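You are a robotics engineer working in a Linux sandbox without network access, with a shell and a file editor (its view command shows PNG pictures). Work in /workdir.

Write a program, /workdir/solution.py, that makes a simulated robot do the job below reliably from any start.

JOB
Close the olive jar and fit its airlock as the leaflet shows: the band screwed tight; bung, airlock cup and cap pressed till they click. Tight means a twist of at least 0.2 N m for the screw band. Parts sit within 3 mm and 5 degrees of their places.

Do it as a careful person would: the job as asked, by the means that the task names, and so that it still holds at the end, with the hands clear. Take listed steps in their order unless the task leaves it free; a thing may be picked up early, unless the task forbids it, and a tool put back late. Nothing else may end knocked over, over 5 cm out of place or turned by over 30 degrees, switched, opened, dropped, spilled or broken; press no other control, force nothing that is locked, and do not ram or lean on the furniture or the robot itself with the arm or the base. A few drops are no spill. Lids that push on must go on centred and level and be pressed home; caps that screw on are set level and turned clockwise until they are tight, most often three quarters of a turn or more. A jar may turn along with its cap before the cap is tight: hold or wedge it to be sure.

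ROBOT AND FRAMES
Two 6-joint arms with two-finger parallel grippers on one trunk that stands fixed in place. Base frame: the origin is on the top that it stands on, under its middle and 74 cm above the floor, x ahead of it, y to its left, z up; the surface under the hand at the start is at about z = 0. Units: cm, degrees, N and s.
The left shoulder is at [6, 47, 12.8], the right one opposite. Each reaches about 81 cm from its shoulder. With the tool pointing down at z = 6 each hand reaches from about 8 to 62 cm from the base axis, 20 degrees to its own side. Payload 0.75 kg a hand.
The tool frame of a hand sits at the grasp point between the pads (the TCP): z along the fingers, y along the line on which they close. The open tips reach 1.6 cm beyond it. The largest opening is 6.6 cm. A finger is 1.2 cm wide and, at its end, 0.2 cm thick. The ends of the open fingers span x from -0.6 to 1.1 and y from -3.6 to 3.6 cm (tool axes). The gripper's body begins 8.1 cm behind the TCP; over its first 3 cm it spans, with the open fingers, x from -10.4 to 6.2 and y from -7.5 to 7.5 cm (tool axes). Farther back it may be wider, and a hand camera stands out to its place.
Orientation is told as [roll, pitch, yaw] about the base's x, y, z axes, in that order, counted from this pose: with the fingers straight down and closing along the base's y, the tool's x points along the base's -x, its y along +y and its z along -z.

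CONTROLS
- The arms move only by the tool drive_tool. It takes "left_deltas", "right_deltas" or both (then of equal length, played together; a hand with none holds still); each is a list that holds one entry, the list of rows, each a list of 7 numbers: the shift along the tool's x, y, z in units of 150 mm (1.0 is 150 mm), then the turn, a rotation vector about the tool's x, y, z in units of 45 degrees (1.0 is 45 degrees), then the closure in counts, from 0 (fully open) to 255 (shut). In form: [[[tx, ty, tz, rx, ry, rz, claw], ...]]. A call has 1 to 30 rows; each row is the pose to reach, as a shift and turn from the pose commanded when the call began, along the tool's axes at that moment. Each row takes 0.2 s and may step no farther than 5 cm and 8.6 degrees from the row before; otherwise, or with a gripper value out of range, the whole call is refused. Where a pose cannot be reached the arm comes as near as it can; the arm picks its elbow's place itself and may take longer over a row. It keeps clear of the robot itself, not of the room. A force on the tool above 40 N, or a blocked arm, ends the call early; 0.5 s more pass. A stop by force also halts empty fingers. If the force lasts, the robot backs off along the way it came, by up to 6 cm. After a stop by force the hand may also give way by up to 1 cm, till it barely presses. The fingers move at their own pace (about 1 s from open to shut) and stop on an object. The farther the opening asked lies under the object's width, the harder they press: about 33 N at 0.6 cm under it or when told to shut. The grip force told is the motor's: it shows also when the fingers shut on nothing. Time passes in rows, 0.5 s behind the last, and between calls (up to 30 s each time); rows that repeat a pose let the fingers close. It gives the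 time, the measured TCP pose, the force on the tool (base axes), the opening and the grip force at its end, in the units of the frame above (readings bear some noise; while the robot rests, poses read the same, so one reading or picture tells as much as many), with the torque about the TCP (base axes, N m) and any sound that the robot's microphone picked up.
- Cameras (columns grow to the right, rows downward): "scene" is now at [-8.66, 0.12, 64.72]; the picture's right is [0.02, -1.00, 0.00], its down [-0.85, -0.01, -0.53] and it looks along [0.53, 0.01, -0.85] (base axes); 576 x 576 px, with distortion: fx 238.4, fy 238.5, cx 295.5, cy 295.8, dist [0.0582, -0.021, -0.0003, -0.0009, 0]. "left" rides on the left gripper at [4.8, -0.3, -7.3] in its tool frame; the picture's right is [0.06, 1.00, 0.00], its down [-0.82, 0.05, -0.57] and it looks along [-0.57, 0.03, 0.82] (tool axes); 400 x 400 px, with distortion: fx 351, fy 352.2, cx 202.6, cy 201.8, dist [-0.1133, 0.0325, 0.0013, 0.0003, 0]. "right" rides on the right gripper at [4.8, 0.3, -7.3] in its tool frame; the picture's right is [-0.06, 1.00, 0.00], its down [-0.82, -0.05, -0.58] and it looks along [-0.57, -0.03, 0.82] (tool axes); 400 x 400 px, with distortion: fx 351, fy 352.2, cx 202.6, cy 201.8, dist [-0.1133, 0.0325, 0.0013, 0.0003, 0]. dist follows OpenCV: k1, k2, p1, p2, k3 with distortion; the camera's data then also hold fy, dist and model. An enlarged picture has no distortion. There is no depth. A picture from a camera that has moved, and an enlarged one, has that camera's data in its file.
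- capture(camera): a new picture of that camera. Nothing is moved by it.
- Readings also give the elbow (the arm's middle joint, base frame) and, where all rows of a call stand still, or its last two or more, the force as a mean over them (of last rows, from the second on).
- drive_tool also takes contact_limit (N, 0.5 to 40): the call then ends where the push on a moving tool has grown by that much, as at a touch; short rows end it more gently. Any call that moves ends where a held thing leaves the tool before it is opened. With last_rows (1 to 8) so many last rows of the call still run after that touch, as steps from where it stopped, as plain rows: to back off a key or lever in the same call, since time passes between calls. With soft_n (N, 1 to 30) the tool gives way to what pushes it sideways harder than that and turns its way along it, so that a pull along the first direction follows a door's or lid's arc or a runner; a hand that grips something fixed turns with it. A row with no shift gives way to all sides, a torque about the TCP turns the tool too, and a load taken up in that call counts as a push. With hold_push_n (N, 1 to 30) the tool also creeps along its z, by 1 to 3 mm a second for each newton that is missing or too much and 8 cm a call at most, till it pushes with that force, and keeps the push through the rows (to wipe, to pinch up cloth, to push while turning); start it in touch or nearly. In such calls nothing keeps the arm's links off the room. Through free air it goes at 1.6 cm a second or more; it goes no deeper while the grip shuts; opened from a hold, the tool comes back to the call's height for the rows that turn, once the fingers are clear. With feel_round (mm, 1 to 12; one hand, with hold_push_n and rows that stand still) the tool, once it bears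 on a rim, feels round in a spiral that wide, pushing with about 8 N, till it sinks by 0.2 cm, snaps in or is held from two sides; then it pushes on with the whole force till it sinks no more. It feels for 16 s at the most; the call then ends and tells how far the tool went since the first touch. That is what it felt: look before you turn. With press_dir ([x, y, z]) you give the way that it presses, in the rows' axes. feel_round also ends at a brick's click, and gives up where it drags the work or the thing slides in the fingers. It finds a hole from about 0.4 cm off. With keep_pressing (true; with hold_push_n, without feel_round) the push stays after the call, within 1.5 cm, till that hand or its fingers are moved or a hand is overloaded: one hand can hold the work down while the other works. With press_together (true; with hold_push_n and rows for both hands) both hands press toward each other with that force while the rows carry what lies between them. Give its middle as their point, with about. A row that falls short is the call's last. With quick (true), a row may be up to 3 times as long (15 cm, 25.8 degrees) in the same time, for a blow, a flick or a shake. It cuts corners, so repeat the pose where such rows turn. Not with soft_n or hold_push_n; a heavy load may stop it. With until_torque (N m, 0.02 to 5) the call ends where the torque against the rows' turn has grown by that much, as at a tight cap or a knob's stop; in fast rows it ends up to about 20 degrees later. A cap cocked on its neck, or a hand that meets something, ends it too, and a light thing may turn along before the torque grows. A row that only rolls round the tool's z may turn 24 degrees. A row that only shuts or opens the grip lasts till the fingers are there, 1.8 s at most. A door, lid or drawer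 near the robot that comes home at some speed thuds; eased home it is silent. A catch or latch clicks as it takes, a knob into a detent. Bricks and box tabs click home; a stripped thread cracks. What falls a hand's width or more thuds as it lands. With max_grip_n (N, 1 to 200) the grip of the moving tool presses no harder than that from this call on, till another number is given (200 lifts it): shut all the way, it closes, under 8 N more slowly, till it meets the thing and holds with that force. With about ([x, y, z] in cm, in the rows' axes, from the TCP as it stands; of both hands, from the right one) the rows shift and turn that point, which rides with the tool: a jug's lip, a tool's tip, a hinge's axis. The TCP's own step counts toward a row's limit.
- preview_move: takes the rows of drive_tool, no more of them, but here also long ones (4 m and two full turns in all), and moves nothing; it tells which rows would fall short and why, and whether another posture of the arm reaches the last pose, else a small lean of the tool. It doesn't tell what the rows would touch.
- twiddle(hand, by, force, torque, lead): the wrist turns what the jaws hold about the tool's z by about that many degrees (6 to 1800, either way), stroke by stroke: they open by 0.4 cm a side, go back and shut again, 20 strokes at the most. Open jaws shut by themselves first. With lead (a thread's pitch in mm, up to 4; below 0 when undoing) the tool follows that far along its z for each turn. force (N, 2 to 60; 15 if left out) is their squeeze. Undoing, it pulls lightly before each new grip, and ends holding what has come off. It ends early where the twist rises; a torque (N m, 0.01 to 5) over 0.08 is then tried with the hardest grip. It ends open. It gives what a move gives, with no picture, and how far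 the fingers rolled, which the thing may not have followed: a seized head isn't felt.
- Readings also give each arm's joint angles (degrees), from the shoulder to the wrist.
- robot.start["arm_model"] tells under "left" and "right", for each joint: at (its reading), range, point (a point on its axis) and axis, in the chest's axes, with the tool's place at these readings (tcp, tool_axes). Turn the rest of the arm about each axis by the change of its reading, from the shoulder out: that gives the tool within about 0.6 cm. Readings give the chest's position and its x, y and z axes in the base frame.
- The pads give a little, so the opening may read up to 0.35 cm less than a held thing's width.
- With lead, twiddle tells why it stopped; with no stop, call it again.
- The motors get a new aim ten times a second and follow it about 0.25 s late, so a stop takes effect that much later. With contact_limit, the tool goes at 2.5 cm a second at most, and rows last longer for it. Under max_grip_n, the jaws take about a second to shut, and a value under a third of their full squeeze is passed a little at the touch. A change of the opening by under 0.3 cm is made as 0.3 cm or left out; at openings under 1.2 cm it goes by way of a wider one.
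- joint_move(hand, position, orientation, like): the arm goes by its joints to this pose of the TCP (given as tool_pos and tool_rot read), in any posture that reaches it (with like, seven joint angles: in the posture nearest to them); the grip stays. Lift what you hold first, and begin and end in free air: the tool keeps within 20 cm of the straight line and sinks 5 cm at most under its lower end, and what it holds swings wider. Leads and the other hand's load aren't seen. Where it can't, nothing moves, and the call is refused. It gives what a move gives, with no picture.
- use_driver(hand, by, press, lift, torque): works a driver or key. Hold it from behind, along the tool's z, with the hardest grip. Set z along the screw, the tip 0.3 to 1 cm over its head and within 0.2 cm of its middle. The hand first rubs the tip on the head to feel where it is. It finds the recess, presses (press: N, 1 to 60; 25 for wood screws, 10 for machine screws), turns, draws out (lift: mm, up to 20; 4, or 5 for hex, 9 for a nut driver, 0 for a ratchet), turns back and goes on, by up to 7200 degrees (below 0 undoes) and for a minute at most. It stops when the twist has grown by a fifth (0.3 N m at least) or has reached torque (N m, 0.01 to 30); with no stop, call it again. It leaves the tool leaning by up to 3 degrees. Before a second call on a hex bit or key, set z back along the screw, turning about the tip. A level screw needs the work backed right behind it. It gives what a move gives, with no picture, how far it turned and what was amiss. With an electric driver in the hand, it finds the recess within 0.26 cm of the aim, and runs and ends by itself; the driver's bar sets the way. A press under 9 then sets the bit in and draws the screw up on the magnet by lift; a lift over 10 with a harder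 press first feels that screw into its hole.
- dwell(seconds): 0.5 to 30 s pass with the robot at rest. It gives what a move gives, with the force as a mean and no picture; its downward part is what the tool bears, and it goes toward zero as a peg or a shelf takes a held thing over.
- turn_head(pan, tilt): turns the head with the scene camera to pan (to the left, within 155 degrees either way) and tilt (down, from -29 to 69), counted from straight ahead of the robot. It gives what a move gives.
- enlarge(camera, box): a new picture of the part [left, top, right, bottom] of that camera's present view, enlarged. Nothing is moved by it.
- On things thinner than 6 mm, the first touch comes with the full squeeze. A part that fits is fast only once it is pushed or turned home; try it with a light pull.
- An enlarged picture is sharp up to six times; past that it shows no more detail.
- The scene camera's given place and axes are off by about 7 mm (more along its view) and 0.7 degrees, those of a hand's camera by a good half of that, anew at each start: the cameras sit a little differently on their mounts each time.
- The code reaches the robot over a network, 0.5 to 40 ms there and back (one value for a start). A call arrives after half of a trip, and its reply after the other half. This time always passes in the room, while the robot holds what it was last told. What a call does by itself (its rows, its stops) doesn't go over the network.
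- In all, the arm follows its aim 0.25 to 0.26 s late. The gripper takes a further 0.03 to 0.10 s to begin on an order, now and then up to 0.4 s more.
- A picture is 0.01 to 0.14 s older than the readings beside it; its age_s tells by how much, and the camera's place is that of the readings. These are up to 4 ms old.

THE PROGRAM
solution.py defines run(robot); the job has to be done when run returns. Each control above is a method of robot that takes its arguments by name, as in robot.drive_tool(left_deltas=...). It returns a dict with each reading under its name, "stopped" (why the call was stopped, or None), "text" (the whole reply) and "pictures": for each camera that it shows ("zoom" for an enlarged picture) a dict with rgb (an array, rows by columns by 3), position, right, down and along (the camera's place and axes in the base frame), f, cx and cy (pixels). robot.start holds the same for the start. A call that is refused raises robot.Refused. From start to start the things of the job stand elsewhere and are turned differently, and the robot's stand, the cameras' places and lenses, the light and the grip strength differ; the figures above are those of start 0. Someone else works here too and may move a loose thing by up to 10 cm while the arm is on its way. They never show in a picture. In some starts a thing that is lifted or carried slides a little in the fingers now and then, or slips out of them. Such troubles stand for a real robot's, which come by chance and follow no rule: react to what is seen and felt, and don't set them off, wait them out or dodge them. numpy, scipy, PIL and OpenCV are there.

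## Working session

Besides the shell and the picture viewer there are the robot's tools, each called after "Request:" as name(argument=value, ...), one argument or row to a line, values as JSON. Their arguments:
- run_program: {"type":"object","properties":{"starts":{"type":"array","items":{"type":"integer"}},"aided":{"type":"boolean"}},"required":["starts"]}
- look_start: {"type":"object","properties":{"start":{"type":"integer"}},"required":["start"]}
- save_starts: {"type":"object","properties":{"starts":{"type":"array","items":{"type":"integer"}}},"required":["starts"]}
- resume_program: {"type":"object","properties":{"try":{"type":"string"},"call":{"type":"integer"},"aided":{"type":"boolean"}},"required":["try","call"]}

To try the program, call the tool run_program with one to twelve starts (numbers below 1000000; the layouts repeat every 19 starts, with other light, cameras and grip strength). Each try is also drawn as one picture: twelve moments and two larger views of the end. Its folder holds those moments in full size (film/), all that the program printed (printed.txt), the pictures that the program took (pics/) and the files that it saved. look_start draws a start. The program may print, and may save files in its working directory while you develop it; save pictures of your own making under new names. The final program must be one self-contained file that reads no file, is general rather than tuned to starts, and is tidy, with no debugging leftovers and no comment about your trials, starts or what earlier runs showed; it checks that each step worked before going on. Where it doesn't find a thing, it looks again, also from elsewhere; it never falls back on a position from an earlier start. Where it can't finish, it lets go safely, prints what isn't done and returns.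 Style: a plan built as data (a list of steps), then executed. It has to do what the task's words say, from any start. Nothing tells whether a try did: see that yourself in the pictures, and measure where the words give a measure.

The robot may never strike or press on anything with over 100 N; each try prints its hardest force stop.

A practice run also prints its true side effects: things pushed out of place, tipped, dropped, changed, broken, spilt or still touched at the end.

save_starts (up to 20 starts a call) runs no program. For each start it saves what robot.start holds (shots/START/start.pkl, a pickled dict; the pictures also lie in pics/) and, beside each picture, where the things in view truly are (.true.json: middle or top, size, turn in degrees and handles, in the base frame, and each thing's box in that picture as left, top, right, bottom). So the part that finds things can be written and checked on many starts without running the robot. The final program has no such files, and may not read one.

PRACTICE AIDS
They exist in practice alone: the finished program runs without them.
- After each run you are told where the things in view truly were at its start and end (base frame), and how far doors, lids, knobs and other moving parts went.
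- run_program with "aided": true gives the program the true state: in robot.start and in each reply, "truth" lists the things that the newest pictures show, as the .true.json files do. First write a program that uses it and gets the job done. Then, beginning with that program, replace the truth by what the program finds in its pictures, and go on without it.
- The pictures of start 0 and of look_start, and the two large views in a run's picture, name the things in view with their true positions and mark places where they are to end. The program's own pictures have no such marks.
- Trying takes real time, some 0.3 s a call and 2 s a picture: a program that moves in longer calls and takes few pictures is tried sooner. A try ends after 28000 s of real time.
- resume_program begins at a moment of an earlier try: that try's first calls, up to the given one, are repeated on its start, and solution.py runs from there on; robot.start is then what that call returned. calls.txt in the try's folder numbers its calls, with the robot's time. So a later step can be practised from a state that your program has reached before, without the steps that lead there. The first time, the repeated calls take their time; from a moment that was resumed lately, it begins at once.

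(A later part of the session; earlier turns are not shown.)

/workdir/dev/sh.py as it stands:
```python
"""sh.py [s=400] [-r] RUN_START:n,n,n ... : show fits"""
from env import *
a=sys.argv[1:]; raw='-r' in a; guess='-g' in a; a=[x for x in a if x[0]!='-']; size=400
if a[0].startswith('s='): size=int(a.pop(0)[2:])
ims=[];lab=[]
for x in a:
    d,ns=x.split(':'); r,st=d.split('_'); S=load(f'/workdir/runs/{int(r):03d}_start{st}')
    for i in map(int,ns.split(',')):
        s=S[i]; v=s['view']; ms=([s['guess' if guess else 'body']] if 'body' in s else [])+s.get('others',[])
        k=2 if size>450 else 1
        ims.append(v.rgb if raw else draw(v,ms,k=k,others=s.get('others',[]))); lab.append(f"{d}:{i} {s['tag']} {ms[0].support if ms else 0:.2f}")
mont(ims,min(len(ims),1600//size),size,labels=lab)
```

View /workdir/start0/pics/000_scene.png

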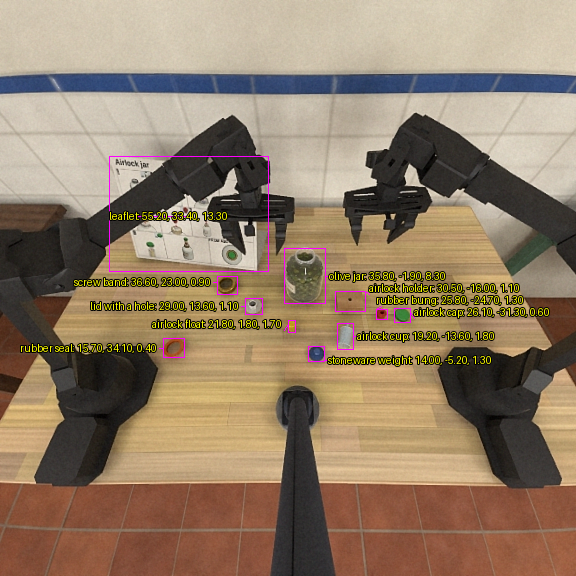

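Request:
run_program(
  starts=[0,3,6,7,10,11],
  aided=true,
)

```text
start 0: the program ran to its end; ended at 1144 s after 607 calls; force stops 0; side effects: none; picture: runs/023_start0/film.png
truly, at the start (base frame, cm): olive jar middle [35.8, -1.9, 8.3], turned -153.0 degrees; stoneware weight middle [14.0, -5.2, 1.3], turned -83.0 degrees; rubber seal middle [15.7, 34.1, 0.4], turned 129.0 degrees; lid with a hole middle [29.0, 13.6, 1.1], turned -144.0 degrees; airlock float middle [21.8, 1.8, 1.7], turned -37.0 degrees; screw band middle [36.6, 23.0, 0.9], turned -67.0 degrees; rubber bung middle [25.8, -24.7, 1.3], turned -91.0 degrees; airlock cup middle [19.2, -13.6, 1.8], turned -100.0 degrees; airlock cap middle [26.1, -31.3, 0.6], turned 84.0 degrees; airlock holder middle [30.5, -16.0, 1.1], turned -90.0 degrees; leaflet middle [55.2, 33.4, 13.3], turned -97.0 degrees
truly, at the end (base frame, cm): olive jar middle [37.4, -4.9, 8.3], turned 149.0 degrees; lid with a hole middle [37.3, -5.0, 17.2], turned 164.0 degrees; screw band middle [37.4, -4.9, 16.2], turned 40.0 degrees; rubber bung middle [37.3, -5.0, 18.4], turned -101.0 degrees; airlock cup middle [37.3, -5.0, 21.4], turned -137.0 degrees; airlock cap middle [37.3, -5.0, 24.6], turned 98.0 degrees; leaflet middle [55.2, 33.4, 13.3], turned -97.0 degrees; airlock holder middle [30.5, -16.0, 1.1], turned -90.0 degrees
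put weight: the weight is not where it was expected
put band: the lid is not where it was expected
put band: the lid is not where it was expected
put band: the lid is not where it was expected
screw band: the band is not where it was expected
done

start 3: the program ran to its end; ended at 1051 s after 536 calls; force stops 0; side effects: none; picture: runs/023_start3/film.png
truly, at the start (base frame, cm): olive jar middle [30.0, 2.2, 8.3], turned 95.0 degrees; stoneware weight middle [27.4, 18.5, 1.3], turned -40.0 degrees; rubber seal middle [18.6, 24.5, 0.4], turned 110.0 degrees; lid with a hole middle [10.9, 8.9, 1.1], turned 177.0 degrees; airlock float middle [17.8, 3.7, 1.7], turned -43.0 degrees; screw band middle [22.5, 35.8, 0.9], turned -10.0 degrees; rubber bung middle [23.0, -27.5, 1.3], turned 99.0 degrees; airlock cup middle [7.6, -15.1, 1.8], turned 94.0 degrees; airlock cap middle [23.4, -20.8, 0.6], turned -115.0 degrees; airlock holder middle [20.5, -11.0, 1.1], turned -90.0 degrees; leaflet middle [47.2, 36.7, 13.3], turned -103.0 degrees
truly, at the end (base frame, cm): olive jar middle [29.6, 2.2, 8.3], turned 91.0 degrees; stoneware weight middle [29.5, 2.3, 14.4], turned -73.0 degrees; lid with a hole middle [29.6, 2.3, 17.2], turned -167.0 degrees; airlock float middle [17.8, 3.7, 1.7], turned -43.0 degrees; screw band middle [29.6, 2.2, 16.2], turned 128.0 degrees; rubber bung middle [29.6, 2.3, 18.4], turned 139.0 degrees; airlock cup middle [3.4, -34.1, 1.8], turned -96.0 degrees; airlock cap middle [23.4, -20.8, 0.6], turned -115.0 degrees; leaflet middle [47.2, 36.7, 13.3], turned -103.0 degrees
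put bung: the bung is not where it was expected
put cup: the bung is not where it was expected
put cup: there is no free way for the right arm
put cup: there is no free way for the right arm
put cup: there is no free way for the right arm
put cup: there is no free way for the right arm
put cup: the right arm stopped in row 4 (right hand): the held thing left the tool; the commanded pose is now the measured one
put cup: the cup is not where it was expected
put cup: the right arm stopped in row 5 (right hand): the held thing left the tool; the commanded pose is now the measured one
put cup: the cup is nowhere to be seen
put cup: the cup is nowhere to be seen
put cup: the cup is nowhere to be seen
not done: put cup, click cup, put float, check float, put cap, click cap

start 6: the program ran to its end; ended at 157 s after 119 calls; force stops 0; side effects: none; picture: runs/023_start6/film.png
truly, at the start (base frame, cm): olive jar middle [23.5, 3.2, 8.3], turned -113.0 degrees; stoneware weight middle [42.1, 39.9, 1.3], turned -113.0 degrees; rubber seal middle [11.4, 26.7, 0.4], turned -106.0 degrees; lid with a hole middle [32.7, 18.8, 1.1], turned 166.0 degrees; airlock float middle [41.5, -31.8, 1.7], turned -125.0 degrees; screw band middle [32.8, 35.4, 0.9], turned 73.0 degrees; rubber bung middle [11.9, 10.2, 1.3], turned -87.0 degrees; airlock cup middle [43.9, -12.3, 1.8], turned -148.0 degrees; airlock cap middle [38.1, -1.0, 0.6], turned -75.0 degrees; airlock holder middle [35.5, -11.0, 1.1], turned -90.0 degrees; leaflet middle [63.8, 22.2, 13.3], turned -81.0 degrees
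truly, at the end (base frame, cm): olive jar middle [23.5, 3.2, 8.3], turned -113.0 degrees; stoneware weight middle [23.5, 3.3, 14.4], turned -140.0 degrees; rubber seal middle [23.5, 3.2, 16.3], turned -108.0 degrees; lid with a hole middle [25.0, 23.2, 1.1], turned 167.0 degrees; airlock float middle [41.5, -31.8, 1.7], turned -125.0 degrees; screw band middle [32.8, 35.4, 0.9], turned 73.0 degrees; rubber bung middle [11.9, 10.2, 1.3], turned -87.0 degrees; airlock cup middle [43.9, -12.3, 1.8], turned -148.0 degrees; airlock cap middle [38.1, -1.0, 0.6], turned -75.0 degrees; airlock holder middle [35.5, -11.0, 1.1], turned -90.0 degrees
put lid: the lid is not where it was expected
put lid: the jar is not to be seen
put lid: the jar is not to be seen
put lid: the jar is not to be seen
put lid: the jar is not to be seen
put lid: the jar is not to be seen
put lid: the jar is not to be seen
put lid: the jar is not to be seen
put lid: the jar is not to be seen
put lid: the jar is not to be seen
put lid: the jar is not to be seen
put lid: the jar is not to be seen
not done: put lid, check lid, put band, screw band, put bung, click bung, put cup, click cup, put float, check float, put cap, click cap

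start 7: the program ran to its end; ended at 1700 s after 861 calls; force stops 0; side effects: oj float is still touched; picture: runs/023_start7/film.png
truly, at the start (base frame, cm): olive jar middle [40.8, 3.8, 8.3], turned -9.0 degrees; stoneware weight middle [11.8, 16.8, 1.3], turned -127.0 degrees; rubber seal middle [29.3, 24.9, 0.4], turned 34.0 degrees; lid with a hole middle [33.9, 16.0, 1.1], turned 100.0 degrees; airlock float middle [39.1, -27.2, 1.7], turned 174.0 degrees; screw band middle [43.1, 31.6, 0.9], turned -55.0 degrees; rubber bung middle [25.8, -26.7, 1.3], turned 147.0 degrees; airlock cup middle [13.2, -20.2, 1.8], turned 118.0 degrees; airlock cap middle [14.7, -2.7, 0.6], turned -83.0 degrees; airlock holder middle [35.5, -11.0, 1.1], turned -90.0 degrees; leaflet middle [62.9, 25.3, 13.3], turned -98.0 degrees
truly, at the end (base frame, cm): olive jar middle [37.5, 1.2, 8.3], turned -54.0 degrees; stoneware weight middle [37.5, 1.2, 14.4], turned -147.0 degrees; rubber seal middle [37.5, 1.2, 16.3], turned -17.0 degrees; lid with a hole middle [37.6, 1.2, 17.2], turned 125.0 degrees; airlock float middle [26.9, 42.7, 29.7], turned -83.0 degrees; screw band middle [37.5, 1.2, 16.2], turned 68.0 degrees; rubber bung middle [37.6, 1.2, 18.4], turned -161.0 degrees; airlock cup middle [37.6, 1.2, 21.4], turned -113.0 degrees; airlock cap middle [14.7, -2.7, 0.6], turned -83.0 degrees; leaflet middle [62.9, 25.3, 13.3], turned -98.0 degrees
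put bung: the bung is not where it was expected
put bung: the right arm stopped in row 3 (right hand): the held thing left the tool; the commanded pose is now the measured one
put bung: the bung does not go into its place
put float: no hand can bring the float within reach
put float: the float is not where it was expected
put float: the float is not where it was expected
put float: the cup is not where it was expected
put float: the float is not where it was expected
put float: the float is not where it was expected
put float: the cup is not where it was expected
put float: the float is not where it was expected
put float: the float is not where it was expected
not done: put float, check float, put cap, click cap

start 10: the program ran to its end; ended at 126 s after 96 calls; force stops 0; side effects: none; picture: runs/023_start10/film.png
truly, at the start (base frame, cm): olive jar middle [19.6, -4.5, 8.3], turned -38.0 degrees; stoneware weight middle [31.6, 6.3, 1.3], turned 93.0 degrees; rubber seal middle [37.8, -15.9, 0.4], turned 16.0 degrees; lid with a hole middle [7.3, -18.0, 1.1], turned 111.0 degrees; airlock float middle [32.7, -35.2, 1.7], turned 36.0 degrees; screw band middle [20.4, 24.1, 0.9], turned -84.0 degrees; rubber bung middle [13.8, -28.1, 1.3], turned -131.0 degrees; airlock cup middle [1.8, -32.0, 1.8], turned -53.0 degrees; airlock cap middle [24.1, -30.6, 0.6], turned 20.0 degrees; airlock holder middle [25.5, -21.0, 1.1], turned -90.0 degrees; leaflet middle [53.0, 23.1, 13.3], turned -83.0 degrees
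truly, at the end (base frame, cm): olive jar middle [19.6, -4.5, 8.3], turned -38.0 degrees; stoneware weight middle [19.6, -4.4, 14.4], turned 107.0 degrees; rubber seal middle [35.9, -22.5, 0.4], turned 9.0 degrees; lid with a hole middle [7.3, -18.0, 1.1], turned 111.0 degrees; airlock float middle [32.7, -35.2, 1.7], turned 36.0 degrees; screw band middle [20.4, 24.1, 0.9], turned -84.0 degrees; rubber bung middle [13.8, -28.1, 1.3], turned -131.0 degrees; airlock cup middle [1.8, -32.0, 1.8], turned -53.0 degrees; airlock cap middle [24.1, -30.6, 0.6], turned 20.0 degrees; airlock holder middle [25.5, -21.0, 1.1], turned -90.0 degrees; leaflet middle [53.0, 23.1, 13.3], turned -83.0 degrees
put seal: the seal is not where it was expected
put seal: the jar is not to be seen
put seal: the jar is not to be seen
put seal: the jar is not to be seen
put seal: the jar is not to be seen
put seal: the jar is not to be seen
put seal: the jar is not to be seen
put seal: the jar is not to be seen
put seal: the jar is not to be seen
put seal: the jar is not to be seen
put seal: the jar is not to be seen
put seal: the jar is not to be seen
not done: put seal, flatten seal, put lid, check lid, put band, screw band, put bung, click bung, put cup, click cup, put float, check float, put cap, click cap

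start 11: the program ran to its end; ended at 1056 s after 484 calls; force stops 0; side effects: none; picture: runs/023_start11/film.png
truly, at the start (base frame, cm): olive jar middle [27.9, -6.1, 8.3], turned -101.0 degrees; stoneware weight middle [14.6, -19.1, 1.3], turned -106.0 degrees; rubber seal middle [27.0, 30.2, 0.4], turned -1.0 degrees; lid with a hole middle [39.1, 15.8, 1.1], turned 92.0 degrees; airlock float middle [7.2, -20.1, 1.7], turned 162.0 degrees; screw band middle [40.0, -2.3, 0.9], turned -165.0 degrees; rubber bung middle [53.2, -34.3, 1.3], turned 44.0 degrees; airlock cup middle [48.6, -15.4, 1.8], turned -63.0 degrees; airlock cap middle [22.1, -27.8, 0.6], turned -99.0 degrees; airlock holder middle [35.5, -21.0, 1.1], turned -90.0 degrees
truly, at the end (base frame, cm): olive jar middle [27.9, -6.2, 8.3], turned -101.0 degrees; stoneware weight middle [27.8, -6.2, 14.4], turned -129.0 degrees; lid with a hole middle [27.7, -6.2, 17.2], turned 66.0 degrees; airlock float middle [7.2, -20.1, 1.7], turned 162.0 degrees; screw band middle [27.9, -6.2, 16.2], turned -54.0 degrees; rubber bung middle [55.5, -33.6, 1.3], turned 109.0 degrees; airlock cup middle [48.6, -15.4, 1.8], turned -63.0 degrees; airlock cap middle [22.1, -27.8, 0.6], turned -99.0 degrees; airlock holder middle [35.5, -21.0, 1.1], turned -90.0 degrees
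put band: the band is not where it was expected
put band: the lid is not where it was expected
put band: the left arm stopped in row 7 (left hand): the held thing left the tool; the commanded pose is now the measured one
put bung: the bung does not go into its place
put bung: the bung is not where it was expected
put bung: the bung is not where it was expected
put bung: the bung is not where it was expected
put bung: the bung is not where it was expected
put bung: the bung is not where it was expected
put bung: the bung is not where it was expected
put bung: the bung is not where it was expected
put bung: the bung is not where it was expected
not done: put bung, click bung, put cup, click cup, put float, check float, put cap, click cap
```

```bash
cd /workdir; ls runs | tail -8; cut -c1-230 runs/023_start0/log.txt | grep -n -E "TROUBLE|STROKE|GAUGE|SURVEY|\] (put|screw|press|check|take|set_down)|JAR|TEXT|STOP" | head -150
```

```text
022_start7
022_start8
023_start0
023_start10
023_start11
023_start3
023_start6
023_start7
2:[3 6]    TRUE JAR [35.8, -1.9, 8.3, -153.0, 0]
3:[6 6] SURVEY jar[35.18 -1.69]s0:0.93 cap[ 25.46 -31.27]s0:0.98 bung[ 25.08 -24.68]s0:0.98 float[20.75  1.77]s0:0.98 lid[27.76 13.73]s0:0.97 seal[14.29 33.99]s0:0.95 band[35.36 23.15]s0:0.94 weight[13.04 -5.29]s0:0.94 cup[ 18.29 -1
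6:[8 6] put weight
7:[8 6] take right weight
10:[12 44] TROUBLE the weight is not where it was expected
12:[20 52] SURVEY jar[35.21 -1.7 ]s0:0.93 bung[ 25.08 -24.68]s0:0.98 float[20.75  1.77]s0:0.98 cap[ 25.46 -31.27]s0:0.97 lid[27.75 13.72]s0:0.96 seal[14.29 33.99]s0:0.95 weight[21.11 -2.36]s0:0.95 band[35.36 23.14]s0:0.94 cup[ 18.29 
13:[20 52] put weight
14:[20 52] take right weight
33:[43 117] GAUGE weight [-0.01  0.05 -0.09] slant 0.5
34:[45 121] check weight
37:[47 123] GAUGE weight [-0.08  0.   -0.04] slant 0.4
38:[47 123] put seal
39:[47 123] take left seal
54:[67 166] GAUGE seal [-0.   -0.11  0.37] slant 1.9
55:[69 169] press seal
58:[72 173] GAUGE seal [ 0.01 -0.26  0.8 ] slant 1.9
65:[81 186] GAUGE seal [-0.09 -0.11  0.02] slant 2.3
66:[81 186] put lid
67:[81 186] take right lid
86:[104 231] GAUGE lid [ 0.   -0.07 -0.13] slant 0.7
87:[106 234] check lid
90:[109 238] GAUGE lid [-0.03 -0.05 -0.14] slant 0.5
91:[109 238] put band
92:[109 238] take left band
101:[122 262] TROUBLE the lid is not where it was expected
104:[129 270] SURVEY jar[34.92 -1.79]s0:0.87 bung[ 25.08 -24.68]s0:0.98 float[20.76  1.77]s0:0.98 cap[ 25.46 -31.27]s0:0.97 cup[ 16.49 -13.15]s90:0.85 fix 142
105:[129 270] set_down left band
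106:[132 298] STOP stopped in row 8 (left hand): the force on the tool changed by as much as was asked; the commanded pose now lies on the row's line, as far along as the tool got
107:[134 301] put band
108:[134 301] take left band
123:[151 327] TROUBLE the lid is not where it was expected
128:[158 335] SURVEY jar[34.94 -1.79]s0:0.87 float[20.75  1.77]s0:0.99 bung[ 25.08 -24.69]s0:0.98 cap[ 25.46 -31.27]s0:0.97 cup[ 18.29 -13.62]s90:0.87 fix 142
129:[158 335] set_down left band
130:[161 363] STOP stopped in row 7 (left hand): the force on the tool changed by as much as was asked; the commanded pose now lies on the row's line, as far along as the tool got
131:[163 365] put band
132:[163 365] take left band
144:[178 389] TROUBLE the lid is not where it was expected
149:[185 397] SURVEY jar[34.93 -1.79]s0:0.85 float[20.76  1.78]s0:0.99 bung[ 25.08 -24.68]s0:0.99 cap[ 25.46 -31.27]s0:0.98 cup[ 18.29 -13.61]s90:0.88 fix 142
150:[185 397] set_down left band
151:[188 425] STOP stopped in row 7 (left hand): the force on the tool changed by as much as was asked; the commanded pose now lies on the row's line, as far along as the tool got
152:[190 427] put band
153:[190 427] take left band
173:[212 462] GAUGE band [ 0.06 -0.13  1.53] slant 4.0
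188:[223 480] GAUGE band [0.12 0.03 1.22] slant 0.6
201:[232 493] GAUGE band [0.04 0.01 1.38] slant 3.5
217:[246 518] GAUGE band [ 0.04 -0.04  1.17] slant 0.7
218:[248 521] screw band
223:[259 546]    TRUE weight [-0.1  0.  14.4] tilt 0; lid [ 0.1  0.1 17.2] tilt 1; band [ 0.   0.  16.8] tilt 0 yaw -75.0; JAR [35.8, -2.0, 8.3, -153.0, 0]
228:[265 561] STROKE q6 61.3 p [35.84 -3.87 17.5 ] F [-3.0, -1.2, 5.8] [4.65, 4.87, 3.51] M [-0.01, -0.18, 0.06] w 5.7 29.6
234:[278 588] STROKE q6 61.1 p [35.9  -3.86 17.48] F [-1.3, -1.1, 6.2] [5.72, 6.31, 6.25] M [0.09, -0.23, 0.06] w 5.7 27.8
235:[284 598]    TRUE lid [ 0.1  0.  17.2] tilt 1; band [ 0.   0.  16.5] tilt 0 yaw 46.0; JAR [35.8, -2.1, 8.3, -154.0, 0]
242:[296 622] STROKE q6 61.1 p [35.77 -3.91 17.42] F [-2.4, -2.5, 6.4] [6.55, 5.63, 6.52] M [-0.07, -0.26, 0.04] w 5.7 28.2
243:[302 632]    TRUE lid [ 0.  -0.1 17.2] tilt 1; band [ 0.   0.  16.4] tilt 0 yaw -69.0; JAR [35.8, -2.1, 8.3, -153.0, 0]
248:[308 647] STROKE q6 61.0 p [35.3  -3.7  17.03] F [-2.2, -1.4, 5.0] [0.4, -1.89, 0.82] M [0.08, -0.09, 0.07] w 5.73 28.1
249:[314 656]    TRUE band [ 0.   0.  16.3] tilt 0 yaw 174.0; JAR [35.8, -2.2, 8.3, -153.0, 0]
254:[324 681] STROKE q6 59.3 p [37.14 -5.53 16.72] F [3.1, -10.6, 6.2] [2.65, 1.83, 2.03] M [-0.65, -0.01, 0.4] w 5.9 30.8
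255:[330 691]    TRUE weight [ 0.2 -0.1 14.4] tilt 0; lid [-0.1 -0.1 17.2] tilt 0; band [ 0.   0.  16.2] tilt 0 yaw 51.0; JAR [37.4, -5.0, 8.3, 158.0, 0]
257:[330 691] TROUBLE the band is not where it was expected
259:[338 698] SURVEY jar[36.6  -4.84]s0:0.87 float[20.75  1.77]s0:0.99 bung[ 25.08 -24.68]s0:0.98 cap[ 25.46 -31.27]s0:0.98 cup[ 18.29 -13.61]s90:0.85 fix 142
260:[338 698] screw band
268:[354 744] STOP stopped in row 3 (right hand): the torque grew by the amount asked; the commanded pose is now the measured one
269:[354 744] STROKE q6 -58.8 p [37.12 -4.63 16.48] F [-3.8, -3.9, -0.3] [4.27, 5.62, 4.05] M [0.21, -0.32, -0.4] w 5.79 32.1
270:[359 750]    TRUE band [ 0.   0.  16.2] tilt 0 yaw 48.0; JAR [37.4, -5.0, 8.3, 157.0, 0]
273:[359 750] GAUGE band [ 0.14 -0.03  0.31] slant 0.5
278:[371 770] STOP stopped in row 3 (right hand): the torque grew by the amount asked; the commanded pose is now the measured one
279:[371 770] STROKE q6 -57.8 p [37.17 -4.69 16.48] F [-3.7, -4.1, 0.6] [2.29, 2.74, 0.93] M [0.24, -0.36, -0.45] w 5.79 32.4
280:[376 775]    TRUE weight [ 0.1 -0.1 14.4] tilt 0; band [ 0.   0.  16.2] tilt 0 yaw 45.0; JAR [37.4, -5.0, 8.3, 156.0, 0]
283:[376 775] GAUGE band [0.03 0.05 0.33] slant 0.4
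288:[386 795] STOP stopped in row 3 (right hand): the torque grew by the amount asked; the commanded pose is now the measured one
289:[386 795] STROKE q6 -56.3 p [37.08 -4.44 16.51] F [-2.9, -1.8, -0.7] [4.29, 5.99, 2.39] M [0.25, -0.13, -0.41] w 5.74 33.0
290:[391 800]    TRUE lid [-0.1  0.  17.2] tilt 0; band [ 0.   0.  16.2] tilt 0 yaw 43.0; JAR [37.3, -4.9, 8.3, 153.0, 0]
293:[391 800] GAUGE band [ 0.09 -0.03  0.36] slant 0.5
298:[402 818] STOP stopped in row 3 (right hand): the torque grew by the amount asked; the commanded pose is now the measured one
299:[402 818] STROKE q6 -56.2 p [37.13 -4.42 16.51] F [0.0, -0.9, 1.3] [2.94, 3.93, 2.22] M [0.01, -0.12, -0.58] w 5.71 31.8
300:[407 823]    TRUE band [ 0.   0.  16.2] tilt 0 yaw 39.0; JAR [37.4, -4.8, 8.3, 149.0, 0]
303:[407 823] GAUGE band [ 0.11 -0.06  0.34] slant 0.6
309:[417 838] STOP stopped in row 3 (right hand): the torque grew by the amount asked; the commanded pose is now the measured one
310:[417 838] STROKE q6 -58.1 p [37.14 -4.47 16.75] F [-3.2, -3.6, 0.0] [6.81, 8.65, 7.11] M [0.11, 0.06, -0.46] w 5.7 33.1
313:[422 844] GAUGE band [ 0.08 -0.01  0.32] slant 0.4
318:[432 858] STOP stopped in row 3 (right hand): the torque grew by the amount asked; the commanded pose is now the measured one
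319:[432 858] STROKE q6 -57.7 p [37.13 -4.5  16.5 ] F [-2.9, -1.5, 0.1] [6.57, 9.07, 5.8] M [0.16, -0.14, -0.59] w 5.7 31.6
320:[437 864]    TRUE lid [-0.2 -0.1 17.2] tilt 0; band [ 0.   0.  16.2] tilt 0 yaw 40.0; JAR [37.5, -4.9, 8.3, 149.0, 0]
323:[437 864] GAUGE band [ 0.07 -0.03  0.29] slant 0.5
324:[437 864] put bung
325:[437 864] take right bung
344:[459 901] GAUGE bung [-0.15 -0.05  0.03] slant 2.4
345:[461 904] press bung
351:[480 935] TEXT heard: snap
353:[483 940] put cup
354:[483 940] take right cup
375:[505 979] GAUGE cup [ 0.02 -0.09  0.24] slant 1.4
376:[507 984] press cup
389:[535 1027] TEXT heard: snap
391:[538 1032] put float
392:[538 1032] take right float
393:[540 1036]    TRUE lid [-0.1 -0.1 17.2] tilt 0; bung [-0.1 -0.1 18.4] tilt 0; cup [-0.1 -0.1 21.4] tilt 0; JAR [37.4, -4.9, 8.3, 149.0, 0]
412:[563 1072] GAUGE float [0.15 0.14 1.55] slant 0.6
425:[571 1084] GAUGE float [0.05 0.07 1.73] slant 0.3
426:[573 1088] check float
430:[576 1092] GAUGE float [-0.01 -0.01  0.07] slant 0.8
431:[576 1092] put cap
432:[576 1092] take right cap
448:[595 1123] GAUGE cap [-0.04 -0.05  0.25] slant 0.2
449:[597 1127] press cap
454:[603 1136] TEXT heard: snap
```

View /workdir/runs/023_start0/film.png

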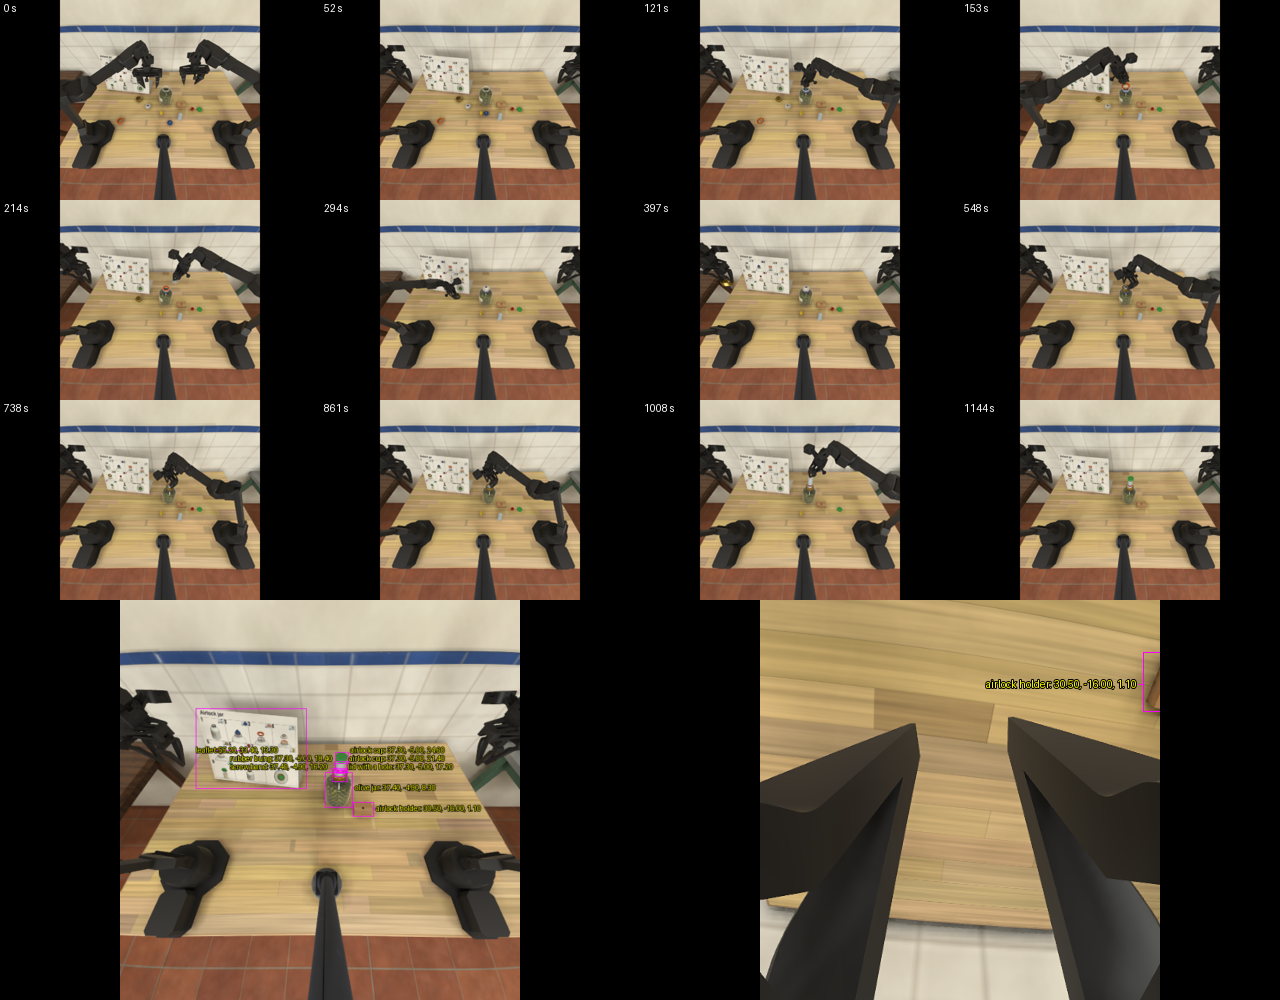

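```bash
cd /workdir; for s in 3 7 11; do echo == $s; cut -c1-200 runs/023_start$s/log.txt | awk '/\] screw band/{f=1} /\] put bung/{f=0} f' | grep -E "TROUBLE|STROKE|GAUGE|TRUE|STOP|bear .* 10"; done
```

```text
== 3
[138 263] bear 0.00 10.0 went [ 0.01  0.   -0.01] F [3.1, -3.0, 4.6]
[139 269] STROKE q6 -57.7 p [29.45  1.46 16.18] F [3.3, -6.4, 11.9] [1.31, -0.75, -0.92] M [0.26, 0.08, 0.08] w 5.54 30.5
[145 279]    TRUE seal [ 0.   0.1 16.3] tilt 0; band [ 0.   0.  16.7] tilt 0 yaw -164.0; JAR [29.8, 2.2, 8.3, 93.0, 0]
[150 288] bear 0.00 10.0 went [ 0.    0.   -0.01] F [6.2, -11.1, 14.4]
[151 295] STROKE q6 -57.8 p [29.34  1.5  16.39] F [1.2, -2.7, 8.6] [4.17, -7.29, 2.3] M [-0.3, -0.34, 0.06] w 5.69 32.8
[157 304]    TRUE weight [ 0.   0.1 14.4] tilt 0; seal [ 0.1  0.1 16.3] tilt 0; lid [ 0.1  0.1 17.2] tilt 0; band [ 0.   0.  16.5] tilt 0 yaw 75.0; JAR [29.6, 2.2, 8.3, 91.0, 0]
[162 313] bear 0.00 10.0 went [-0.01  0.01 -0.02] F [7.7, -12.0, 16.9]
[163 320] STROKE q6 -57.6 p [29.25  1.43 16.38] F [5.1, -10.6, 15.3] [4.58, -7.11, 5.85] M [0.1, 0.12, 0.08] w 5.69 32.8
[170 333]    TRUE weight [-0.1  0.1 14.4] tilt 0; band [ 0.   0.  16.4] tilt 0 yaw -45.0
[178 348] bear 0.00 10.0 went [0.   0.01 0.  ] F [2.7, -3.0, 11.8]
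[179 354] STROKE q6 -57.9 p [29.31  1.54 16.44] F [4.4, -8.5, 16.0] [4.01, -6.64, 6.59] M [0.16, 0.08, 0.05] w 5.69 32.8
[185 365]    TRUE lid [ 0.   0.1 17.2] tilt 0; band [ 0.   0.  16.3] tilt 0 yaw -166.0
[191 376] bear 0.00 10.0 went [0. 0. 0.] F [-0.1, 1.6, 8.7]
[192 380] STOP stopped in row 19 (left hand): the torque grew by the amount asked; the commanded pose is now the measured one
[192 380] STROKE q6 -6.7 p [29.83  1.54 16.65] F [0.6, 1.0, -0.5] [4.28, -6.46, 8.92] M [0.05, -0.01, -0.46] w 5.69 33.4
[197 386]    TRUE band [ 0.   0.  16.2] tilt 0 yaw 128.0
[197 386] GAUGE band [ 0.07 -0.12 -0.09] slant 0.5
== 7
[161 294]    TRUE seal [ 0.   0.  16.3] tilt 0
[166 304]    TRUE band [ 0.   0.  16.8] tilt 0 yaw -61.0
[174 319] bear 0.00 10.0 went [-0.01  0.06 -0.07] F [9.8, -3.2, 15.3]
[175 326] STROKE q6 -65.2 p [39.73  2.8  16.71] F [-1.2, 3.1, 4.4] [-0.2, 1.3, 1.74] M [-0.2, -0.5, 0.09] w 5.72 32.2
[181 336]    TRUE band [ 0.   0.  16.7] tilt 0 yaw -149.0; JAR [39.7, 3.0, 8.3, -24.0, 0]
[186 345] bear 0.00 10.0 went [-0.01  0.01 -0.15] F [12.8, -10.9, 16.5]
[187 352] STROKE q6 -64.4 p [39.7   3.12 16.79] F [1.2, 7.1, 2.5] [-0.51, 1.85, 0.3] M [-0.12, -0.62, 0.14] w 5.7 31.2
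[193 362]    TRUE weight [ 0.  -0.1 14.4] tilt 0; seal [-0.1  0.  16.3] tilt 0; band [ 0.   0.  16.6] tilt 0 yaw 119.0; JAR [39.7, 2.9, 8.3, -24.0, 0]
[201 378] bear 0.00 10.0 went [-0.07  0.02 -0.13] F [10.1, -3.7, 12.5]
[202 384] STROKE q6 -63.8 p [38.02  1.84 16.04] F [-4.3, 1.9, 1.5] [2.37, -4.85, 3.19] M [-0.32, -0.42, 0.19] w 5.68 30.1
[209 396]    TRUE seal [ 0.  -0.1 16.3] tilt 0; lid [ 0.1 -0.1 17.2] tilt 0; band [ 0.   0.  16.5] tilt 0 yaw -1.0; JAR [37.9, 1.8, 8.3, -48.0, 0]
[219 415] bear 0.00 10.0 went [-0.05  0.07 -0.08] F [10.8, -4.9, 16.0]
[220 422] STROKE q6 -62.3 p [37.76  1.37 16.68] F [2.0, 6.3, 5.2] [0.03, 1.05, 2.45] M [-0.28, -0.8, 0.11] w 5.7 32.3
[226 432]    TRUE weight [ 0.   0.  14.4] tilt 0; lid [ 0.1  0.  17.2] tilt 0; band [ 0.   0.  16.4] tilt 0 yaw -105.0; JAR [37.7, 1.5, 8.3, -51.0, 0]
[231 441] bear 0.00 10.0 went [-0.03  0.05 -0.12] F [10.8, -3.6, 14.9]
[232 448] STROKE q6 -62.0 p [37.81  1.54 16.33] F [2.4, 7.3, 3.6] [1.6, -2.69, 2.36] M [-0.27, -0.82, 0.15] w 5.88 31.6
[238 457]    TRUE band [ 0.   0.  16.3] tilt 0 yaw 138.0
[244 469] bear 0.00 10.0 went [-0.05  0.06 -0.07] F [10.3, -5.1, 15.0]
[245 474] STOP stopped in row 22 (left hand): the torque grew by the amount asked; the commanded pose is now the measured one
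[245 474] STROKE q6 -18.5 p [37.47  1.46 16.18] F [2.8, -5.2, 7.1] [3.32, -6.63, 4.18] M [0.13, 0.02, -0.34] w 5.72 27.7
[251 481]    TRUE weight [ 0.  -0.1 14.4] tilt 0; band [ 0.   0.  16.2] tilt 0 yaw 68.0; JAR [37.5, 1.3, 8.3, -54.0, 0]
[251 481] GAUGE band [ 0.15 -0.49 -0.07] slant 0.7
== 11
[261 562]    TRUE seal [ 0.  -0.1 16.3] tilt 0
[273 584] bear 0.00 10.0 went [ 0.    0.   -0.02] F [3.8, 7.3, 19.4]
[274 591] STROKE q6 59.4 p [28.44 -6.03 17.51] F [5.8, 9.8, 17.1] [2.23, 3.07, 8.74] M [-0.24, 0.16, 0.09] w 5.71 28.1
[281 602]    TRUE band [ 0.   0.  16.7] tilt 0 yaw 18.0
[290 620] bear 0.00 10.0 went [-0.01 -0.01 -0.01] F [2.1, 5.1, 12.3]
[291 626] STROKE q6 59.3 p [28.41 -6.05 17.6 ] F [2.4, 5.1, 14.8] [-0.74, -2.13, 1.58] M [0.58, 0.14, 0.09] w 5.71 32.7
[298 638]    TRUE seal [-0.1 -0.1 16.3] tilt 0; band [ 0.   0.  16.5] tilt 0 yaw -102.0
[304 648] bear 0.00 10.0 went [-0.01  0.   -0.01] F [5.4, 7.7, 20.4]
[305 654] STROKE q6 58.9 p [28.43 -6.03 17.51] F [4.1, 4.3, 15.8] [0.93, 0.45, 5.29] M [0.4, 0.1, 0.07] w 5.71 32.5
[312 666]    TRUE band [ 0.   0.  16.4] tilt 0 yaw 139.0
[321 683] bear 0.00 10.0 went [ 0.    0.   -0.01] F [4.3, 7.1, 19.9]
[322 690] STROKE q6 59.2 p [28.38 -6.05 17.52] F [5.0, 7.3, 17.6] [2.26, 4.0, 9.55] M [0.13, 0.24, 0.06] w 5.71 32.8
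[329 701]    TRUE band [ 0.   0.  16.3] tilt 0 yaw 20.0
[335 712] bear 0.00 10.0 went [-0.01  0.   -0.01] F [3.5, 7.0, 20.5]
[336 717] STOP stopped in row 21 (right hand): the torque grew by the amount asked; the commanded pose is now the measured one
[336 717] STROKE q6 15.2 p [28.15 -5.8  17.2 ] F [-2.3, -4.8, -5.5] [0.5, 0.48, 5.67] M [0.32, -0.1, -0.5] w 5.67 33.4
[342 724]    TRUE lid [-0.2  0.  17.2] tilt 0; band [ 0.   0.  16.2] tilt 0 yaw -54.0; JAR [27.9, -6.2, 8.3, -101.0, 0]
[342 724] GAUGE band [-0.05 -0.    0.16] slant 0.4
```

```bash
cd /workdir; sed -n 7,11p runs/023_start0/log.txt | cut -c1-220; sed -n 92,101p runs/023_start0/log.txt | cut -c1-220;  sed -n 108,123p runs/023_start0/log.txt | cut -c1-220; sed -n 153,217p runs/023_start0/log.txt | cut -c1-220
```

```text
[8 6] take right weight
[10 41]   fit#5 weight moved [0.7  0.53 0.45] turn [ 0.84  2.9  -0.  ] at [13.68 -4.73  0.45] sup 0.96 fill 0.93 
[12 44]   fit#6 weight moved [ 0.11 -0.41  0.51] turn [ 0.   -0.02  0.  ] at [14.26 -5.28  0.96] sup 0.00 fill 0.00 
[12 44] TROUBLE the weight is not where it was expected
[12 44] clear_up
[109 238] take left band
[112 248]   fit#53 band moved [ 1.56 -1.   -0.  ] turn [-0.89 -0.11  0.  ] at [36.93 22.13 -0.  ] sup 0.94 fill 0.88 
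[114 251]   fit#54 band moved [-0.14 -0.12 -0.04] turn [-0.19  0.16  0.  ] at [36.77 22.14 -0.11] sup 0.96 fill 0.91 
[116 253]   fit#55 band moved [-0.   -0.02  0.  ] turn [-0.    0.03  0.  ] at [36.78 22.13 -0.1 ] sup 0.98 fill 0.90 
[120 258]   fit#56 band moved [ 0.07 -0.03  0.09] turn [-0.53 -0.1   0.01] at [36.25 22.49  3.24] sup 0.95 fill 0.85 
[121 262] align left band
[122 262]    TRUE band [-4.8  2.  28.5] tilt 6 yaw -76.0
[122 262]   fit#57 band moved [0.02 0.01 0.03] turn [0.05 0.02 0.  ] at [31.46 -1.   27.49] sup 0.95 fill 0.85 
[122 262]   fit#58 seal+lid moved [-0.42  1.2   0.08] turn [-0.08  0.14  0.  ] at [35.72 -0.71  0.76] sup 0.23 fill 0.89 rel [-4.33 -0.32  0.  ]
[122 262] TROUBLE the lid is not where it was expected
[134 301] take left band
[136 304]   fit#62 band moved [-0.04  0.08 -0.05] turn [-0.01  0.13  0.  ] at [36.81 22.09 -0.09] sup 0.95 fill 0.90 
[138 307]   fit#63 band moved [-0.12 -0.11  0.01] turn [-0.23  0.18 -0.  ] at [36.7  21.98 -0.08] sup 0.98 fill 0.90 
[140 309]   fit#64 band moved [ 0.02  0.02 -0.01] turn [ 0.06 -0.03 -0.  ] at [36.73 22.01 -0.09] sup 0.97 fill 0.89 
[144 313]   fit#65 band moved [-0.05 -0.04  0.08] turn [-0.48  0.03  0.02] at [36.1 22.3  3.3] sup 0.93 fill 0.86 
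[145 318] align left band
[146 318]    TRUE band [-6.   2.4 27.9] tilt 0 yaw -77.0
[146 318]   fit#66 band moved [ 0.01 -0.01 -0.04] turn [ 0.08 -0.09  0.  ] at [30.18 -0.46 26.89] sup 0.95 fill 0.84 
[146 318]   fit#67 seal+lid moved [ 1.36 -0.96  0.13] turn [-0.15 -0.09  0.  ] at [36.31 -2.79  0.13] sup 0.89 fill 0.93 rel [-6.08  2.26  0.  ]
[149 324]    TRUE band [ 0.1  0.1 19.7] tilt 1 yaw -76.0
[149 324]   fit#68 band moved [-0.01 -0.    0.03] turn [-0.04  0.07  0.  ] at [36.2  -2.71 18.61] sup 0.95 fill 0.84 
[149 324]   fit#69 seal+lid moved [-0.27 -0.03 -0.12] turn [-0.  0. -0.] at [35.99 -2.75 -0.01] sup 0.73 fill 0.83 rel [0.2  0.04 0.  ]
[151 327]    TRUE weight [-0.1 -0.1 14.4] tilt 0; band [-0.1  0.  19.4] tilt 1 yaw -76.0
[151 327]   fit#70 band moved [-0.01  0.01 -0.01] turn [-0.    0.01  0.  ] at [36.02 -2.81 18.31] sup 0.96 fill 0.85 
[151 327]   fit#71 seal+lid moved [-0.09  0.02  0.05] turn [-0.  0.  0.] at [35.9  -2.73  0.05] sup 0.57 fill 0.76 rel [ 0.12 -0.08  0.  ]
[151 327] TROUBLE the lid is not where it was expected
[190 427] take left band
[192 430]   fit#86 band moved [ 0.2   0.2  -0.69] turn [0.41 0.14 0.  ] at [37.14 21.99 -0.15] sup 0.92 fill 0.89 
[194 433]   fit#87 band moved [-0.12 -0.14  0.06] turn [-0.26  0.04  0.  ] at [37.05 21.78 -0.07] sup 0.96 fill 0.88 
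[196 436]   fit#88 band moved [-0.    0.02 -0.01] turn [ 0.02  0.01 -0.  ] at [37.05 21.81 -0.08] sup 0.96 fill 0.90 
[200 440]   fit#89 band moved [ 0.04 -0.11  0.17] turn [-0.41 -0.14  0.01] at [36.44 22.01  3.31] sup 0.95 fill 0.87 
[201 445] align left band
[202 445]    TRUE band [-5.8  2.4 28.1] tilt 0 yaw -76.0
[202 445]   fit#90 band moved [-0.  0. -0.] turn [0.07 0.05 0.  ] at [30.45 -0.41 27.16] sup 0.96 fill 0.85 
[202 445]   fit#91 seal+lid moved [ 1.58 -1.09 -0.2 ] turn [-0.13 -0.1   0.  ] at [36.54 -2.91 -0.2 ] sup 0.83 fill 0.96 rel [-6.04  2.43  0.  ]
[205 450]    TRUE band [ 0.5  0.  19.3] tilt 1 yaw -76.0
[205 450]   fit#92 band moved [ 0.02 -0.03 -0.03] turn [ 0.04 -0.02  0.  ] at [36.54 -2.78 18.2 ] sup 0.95 fill 0.86 
[205 450]   fit#93 seal+lid moved [-0.51 -0.22 -0.05] turn [ 0. -0.  0.] at [35.98 -3.07 -0.27] sup 0.73 fill 0.79 rel [0.56 0.28 0.  ]
[207 454]    TRUE band [-0.1 -0.3 19.3] tilt 1 yaw -76.0
[207 454]   fit#94 band moved [0.02 0.01 0.02] turn [-0.07 -0.02  0.  ] at [36.01 -3.17 18.22] sup 0.96 fill 0.86 
[207 454]   fit#95 seal+lid moved [0.02 0.05 0.08] turn [-0. -0. -0.] at [36.   -3.01 -0.19] sup 0.78 fill 0.79 rel [ 0.01 -0.16  0.  ]
[210 461] bear 1.94 0.0 went [-0.01 -0.23 -1.  ] F [1.9, -3.0, 13.0]
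[212 462]    TRUE band [ 0.  -0.4 17.5] tilt 6 yaw -76.0
[212 462]   fit#96 band moved [ 0.01 -0.02 -0.01] turn [-0.43 -1.21  0.01] at [36.09 -3.36 16.43] sup 0.47 fill 0.76 
[212 462]   fit#97 band moved [-0.06  0.1   0.24] turn [4.31 1.71 0.03] at [35.97 -3.17 16.68] sup 0.56 fill 0.75 
[212 462]   fit#98 seal+lid moved [-0.09 -0.02  0.07] turn [-0. -0.  0.] at [35.91 -3.04 -0.12] sup 0.75 fill 0.90 rel [ 0.06 -0.13  0.  ]
[212 462] GAUGE band [ 0.06 -0.13  1.53] slant 4.0
[213 465] align left band
[214 465]    TRUE weight [-0.1 -0.1 14.4] tilt 0; band [-0.1 -0.4 18.6] tilt 6 yaw -76.0
[214 465]   fit#99 band moved [ 0.03 -0.05 -0.19] turn [1.47 0.95 0.04] at [35.94 -3.12 17.57] sup 0.95 fill 0.82 
[214 465]   fit#100 seal+lid moved [-0.01 -0.03  0.04] turn [-0.24 -0.28  0.  ] at [36.08 -3.12 -0.15] sup 0.70 fill 0.82 rel [-0.05 -0.08  0.  ]
[217 471]    TRUE band [ 0.1 -0.1 19.4] tilt 1 yaw -75.0
[217 471]   fit#101 band moved [ 0.01 -0.02 -0.01] turn [-0.08 -0.01 -0.  ] at [36.03 -2.96 18.34] sup 0.97 fill 0.86 
[217 471]   fit#102 seal+lid moved [-0.12 -0.03 -0.02] turn [-0. -0.  0.] at [35.86 -3.07 -0.18] sup 0.89 fill 0.69 rel [0.17 0.11 0.  ]
[219 474]    TRUE band [-0.1 -0.3 19.4] tilt 0 yaw -75.0
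[219 474]   fit#103 band moved [-0.02  0.01 -0.01] turn [0.06 0.01 0.  ] at [35.83 -3.11 18.38] sup 0.96 fill 0.85 
[219 474]   fit#104 seal+lid moved [ 0.01 -0.    0.  ] turn [ 0. -0.  0.] at [35.87 -3.07 -0.18] sup 0.91 fill 0.70 rel [-0.03 -0.04  0.  ]
[221 479] bear 1.87 0.0 went [ 0.03 -0.1  -1.02] F [0.8, -0.2, 14.5]
[223 480]    TRUE band [ 0.  -0.2 17.4] tilt 0 yaw -75.0
[223 480]   fit#105 band moved [-0.01  0.03  0.05] turn [1.3  0.64 0.  ] at [35.9  -3.11 16.4 ] sup 0.78 fill 0.74 
[223 480]   fit#106 seal+lid moved [-0.09 -0.06  0.08] turn [-0. -0.  0.] at [35.78 -3.13 -0.1 ] sup 0.95 fill 0.88 rel [0.12 0.03 0.  ]
[223 480] GAUGE band [0.12 0.03 1.22] slant 0.6
[224 482] align left band
[225 482]    TRUE band [ 0.  -0.2 18.6] tilt 1 yaw -75.0
[225 482]   fit#107 band moved [ 0.01  0.01 -0.01] turn [-0.03 -0.06 -0.  ] at [35.88 -3.06 17.62] sup 0.93 fill 0.83 
[225 482]   fit#108 seal+lid moved [-0.01 -0.1   0.03] turn [ 0.06 -0.05  0.  ] at [35.87 -3.15 -0.15] sup 0.89 fill 0.84 rel [0.02 0.11 0.  ]
[228 487]    TRUE band [ 0.  -0.3 19.4] tilt 1 yaw -75.0
[228 487]   fit#109 band moved [ 0.   -0.02  0.02] turn [ 0.02  0.03 -0.  ] at [35.89 -3.16 18.37] sup 0.97 fill 0.85 
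[228 487]   fit#110 seal+lid moved [-0.    0.01 -0.03] turn [ 0.  0. -0.] at [35.85 -3.16 -0.18] sup 0.89 fill 0.78 rel [ 0.04 -0.    0.  ]
[230 492] bear 1.92 0.0 went [ 0.04 -0.17 -1.05] F [0.3, -1.0, 14.3]
[232 493]    TRUE band [ 0.  -0.4 17.4] tilt 5 yaw -75.0
[232 493]   fit#111 band moved [-0.1   0.14  0.22] turn [3.67 1.92 0.05] at [35.79 -3.17 16.6 ] sup 0.51 fill 0.64 
[232 493]   fit#112 band moved [-0.1   0.14  0.22] turn [3.68 1.93 0.05] at [35.79 -3.17 16.6 ] sup 0.51 fill 0.64 
[232 493]   fit#113 seal+lid moved [-0.1  -0.02  0.12] turn [-0. -0.  0.] at [35.75 -3.18 -0.06] sup 0.88 fill 0.95 rel [0.04 0.01 0.  ]
[232 493] GAUGE band [0.04 0.01 1.38] slant 3.5
[233 496] align left band
[234 496]    TRUE seal [ 0.  -0.1 16.3] tilt 1; band [ 0.  -0.3 18.3] tilt 6 yaw -75.0
[234 496]   fit#114 band moved [ 0.05 -0.08 -0.15] turn [1.51 0.84 0.02] at [35.8  -3.12 17.34] sup 0.88 fill 0.77 
[234 496]   fit#115 seal+lid moved [-0.06  0.    0.11] turn [ 0.13  0.15 -0.  ] at [35.75 -3.12 -0.07] sup 0.88 fill 0.84 rel [-0.    0.04  0.  ]
[237 502]    TRUE lid [-0.1 -0.2 17.2] tilt 1; band [ 0.1 -0.2 19.4] tilt 0 yaw -75.0
[237 502]   fit#116 band moved [ 0.02 -0.03 -0.02] turn [0.03 0.04 0.  ] at [35.86 -3.14 18.49] sup 0.97 fill 0.80 
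[237 502]   fit#117 seal+lid moved [-0.12 -0.04 -0.03] turn [-0. -0.  0.] at [35.68 -3.2  -0.1 ] sup 0.66 fill 0.92 rel [0.18 0.06 0.  ]
[239 505]    TRUE band [-0.1 -0.3 19.3] tilt 0 yaw -75.0
[239 505]   fit#118 band moved [ 0.01  0.01 -0.02] turn [-0.05 -0.03 -0.  ] at [35.68 -3.28 18.35] sup 0.99 fill 0.80 
[239 505]   fit#119 seal+lid moved [ 0.01 -0.03  0.03] turn [-0.  0. -0.] at [35.69 -3.23 -0.07] sup 0.85 fill 0.94 rel [-0.01 -0.05  0.  ]
[244 517] bear 1.99 0.0 went [ 0.05 -0.12 -1.2 ] F [-0.8, 1.9, 8.8]
[246 518]    TRUE band [ 0.  -0.3 17.4] tilt 5 yaw -75.0
[246 518]   fit#120 band moved [ 0.01  0.06 -0.02] turn [0.98 0.35 0.  ] at [35.73 -3.27 16.37] sup 0.53 fill 0.64 
[246 518]   fit#121 band moved [ 0.01  0.06 -0.02] turn [0.97 0.39 0.  ] at [35.73 -3.27 16.37] sup 0.54 fill 0.64 
[246 518]   fit#122 seal+lid moved [-0.07 -0.02  0.05] turn [-0.  0.  0.] at [35.62 -3.25 -0.01] sup 0.71 fill 0.60 rel [ 0.11 -0.02  0.  ]
[246 518] GAUGE band [ 0.04 -0.04  1.17] slant 0.7
```

```bash
cd /workdir/dev; python3 sh.py s=400 23_0:58,67,69,71,95,98,104,106,110,113,119,122
```

```text
(no output)
```

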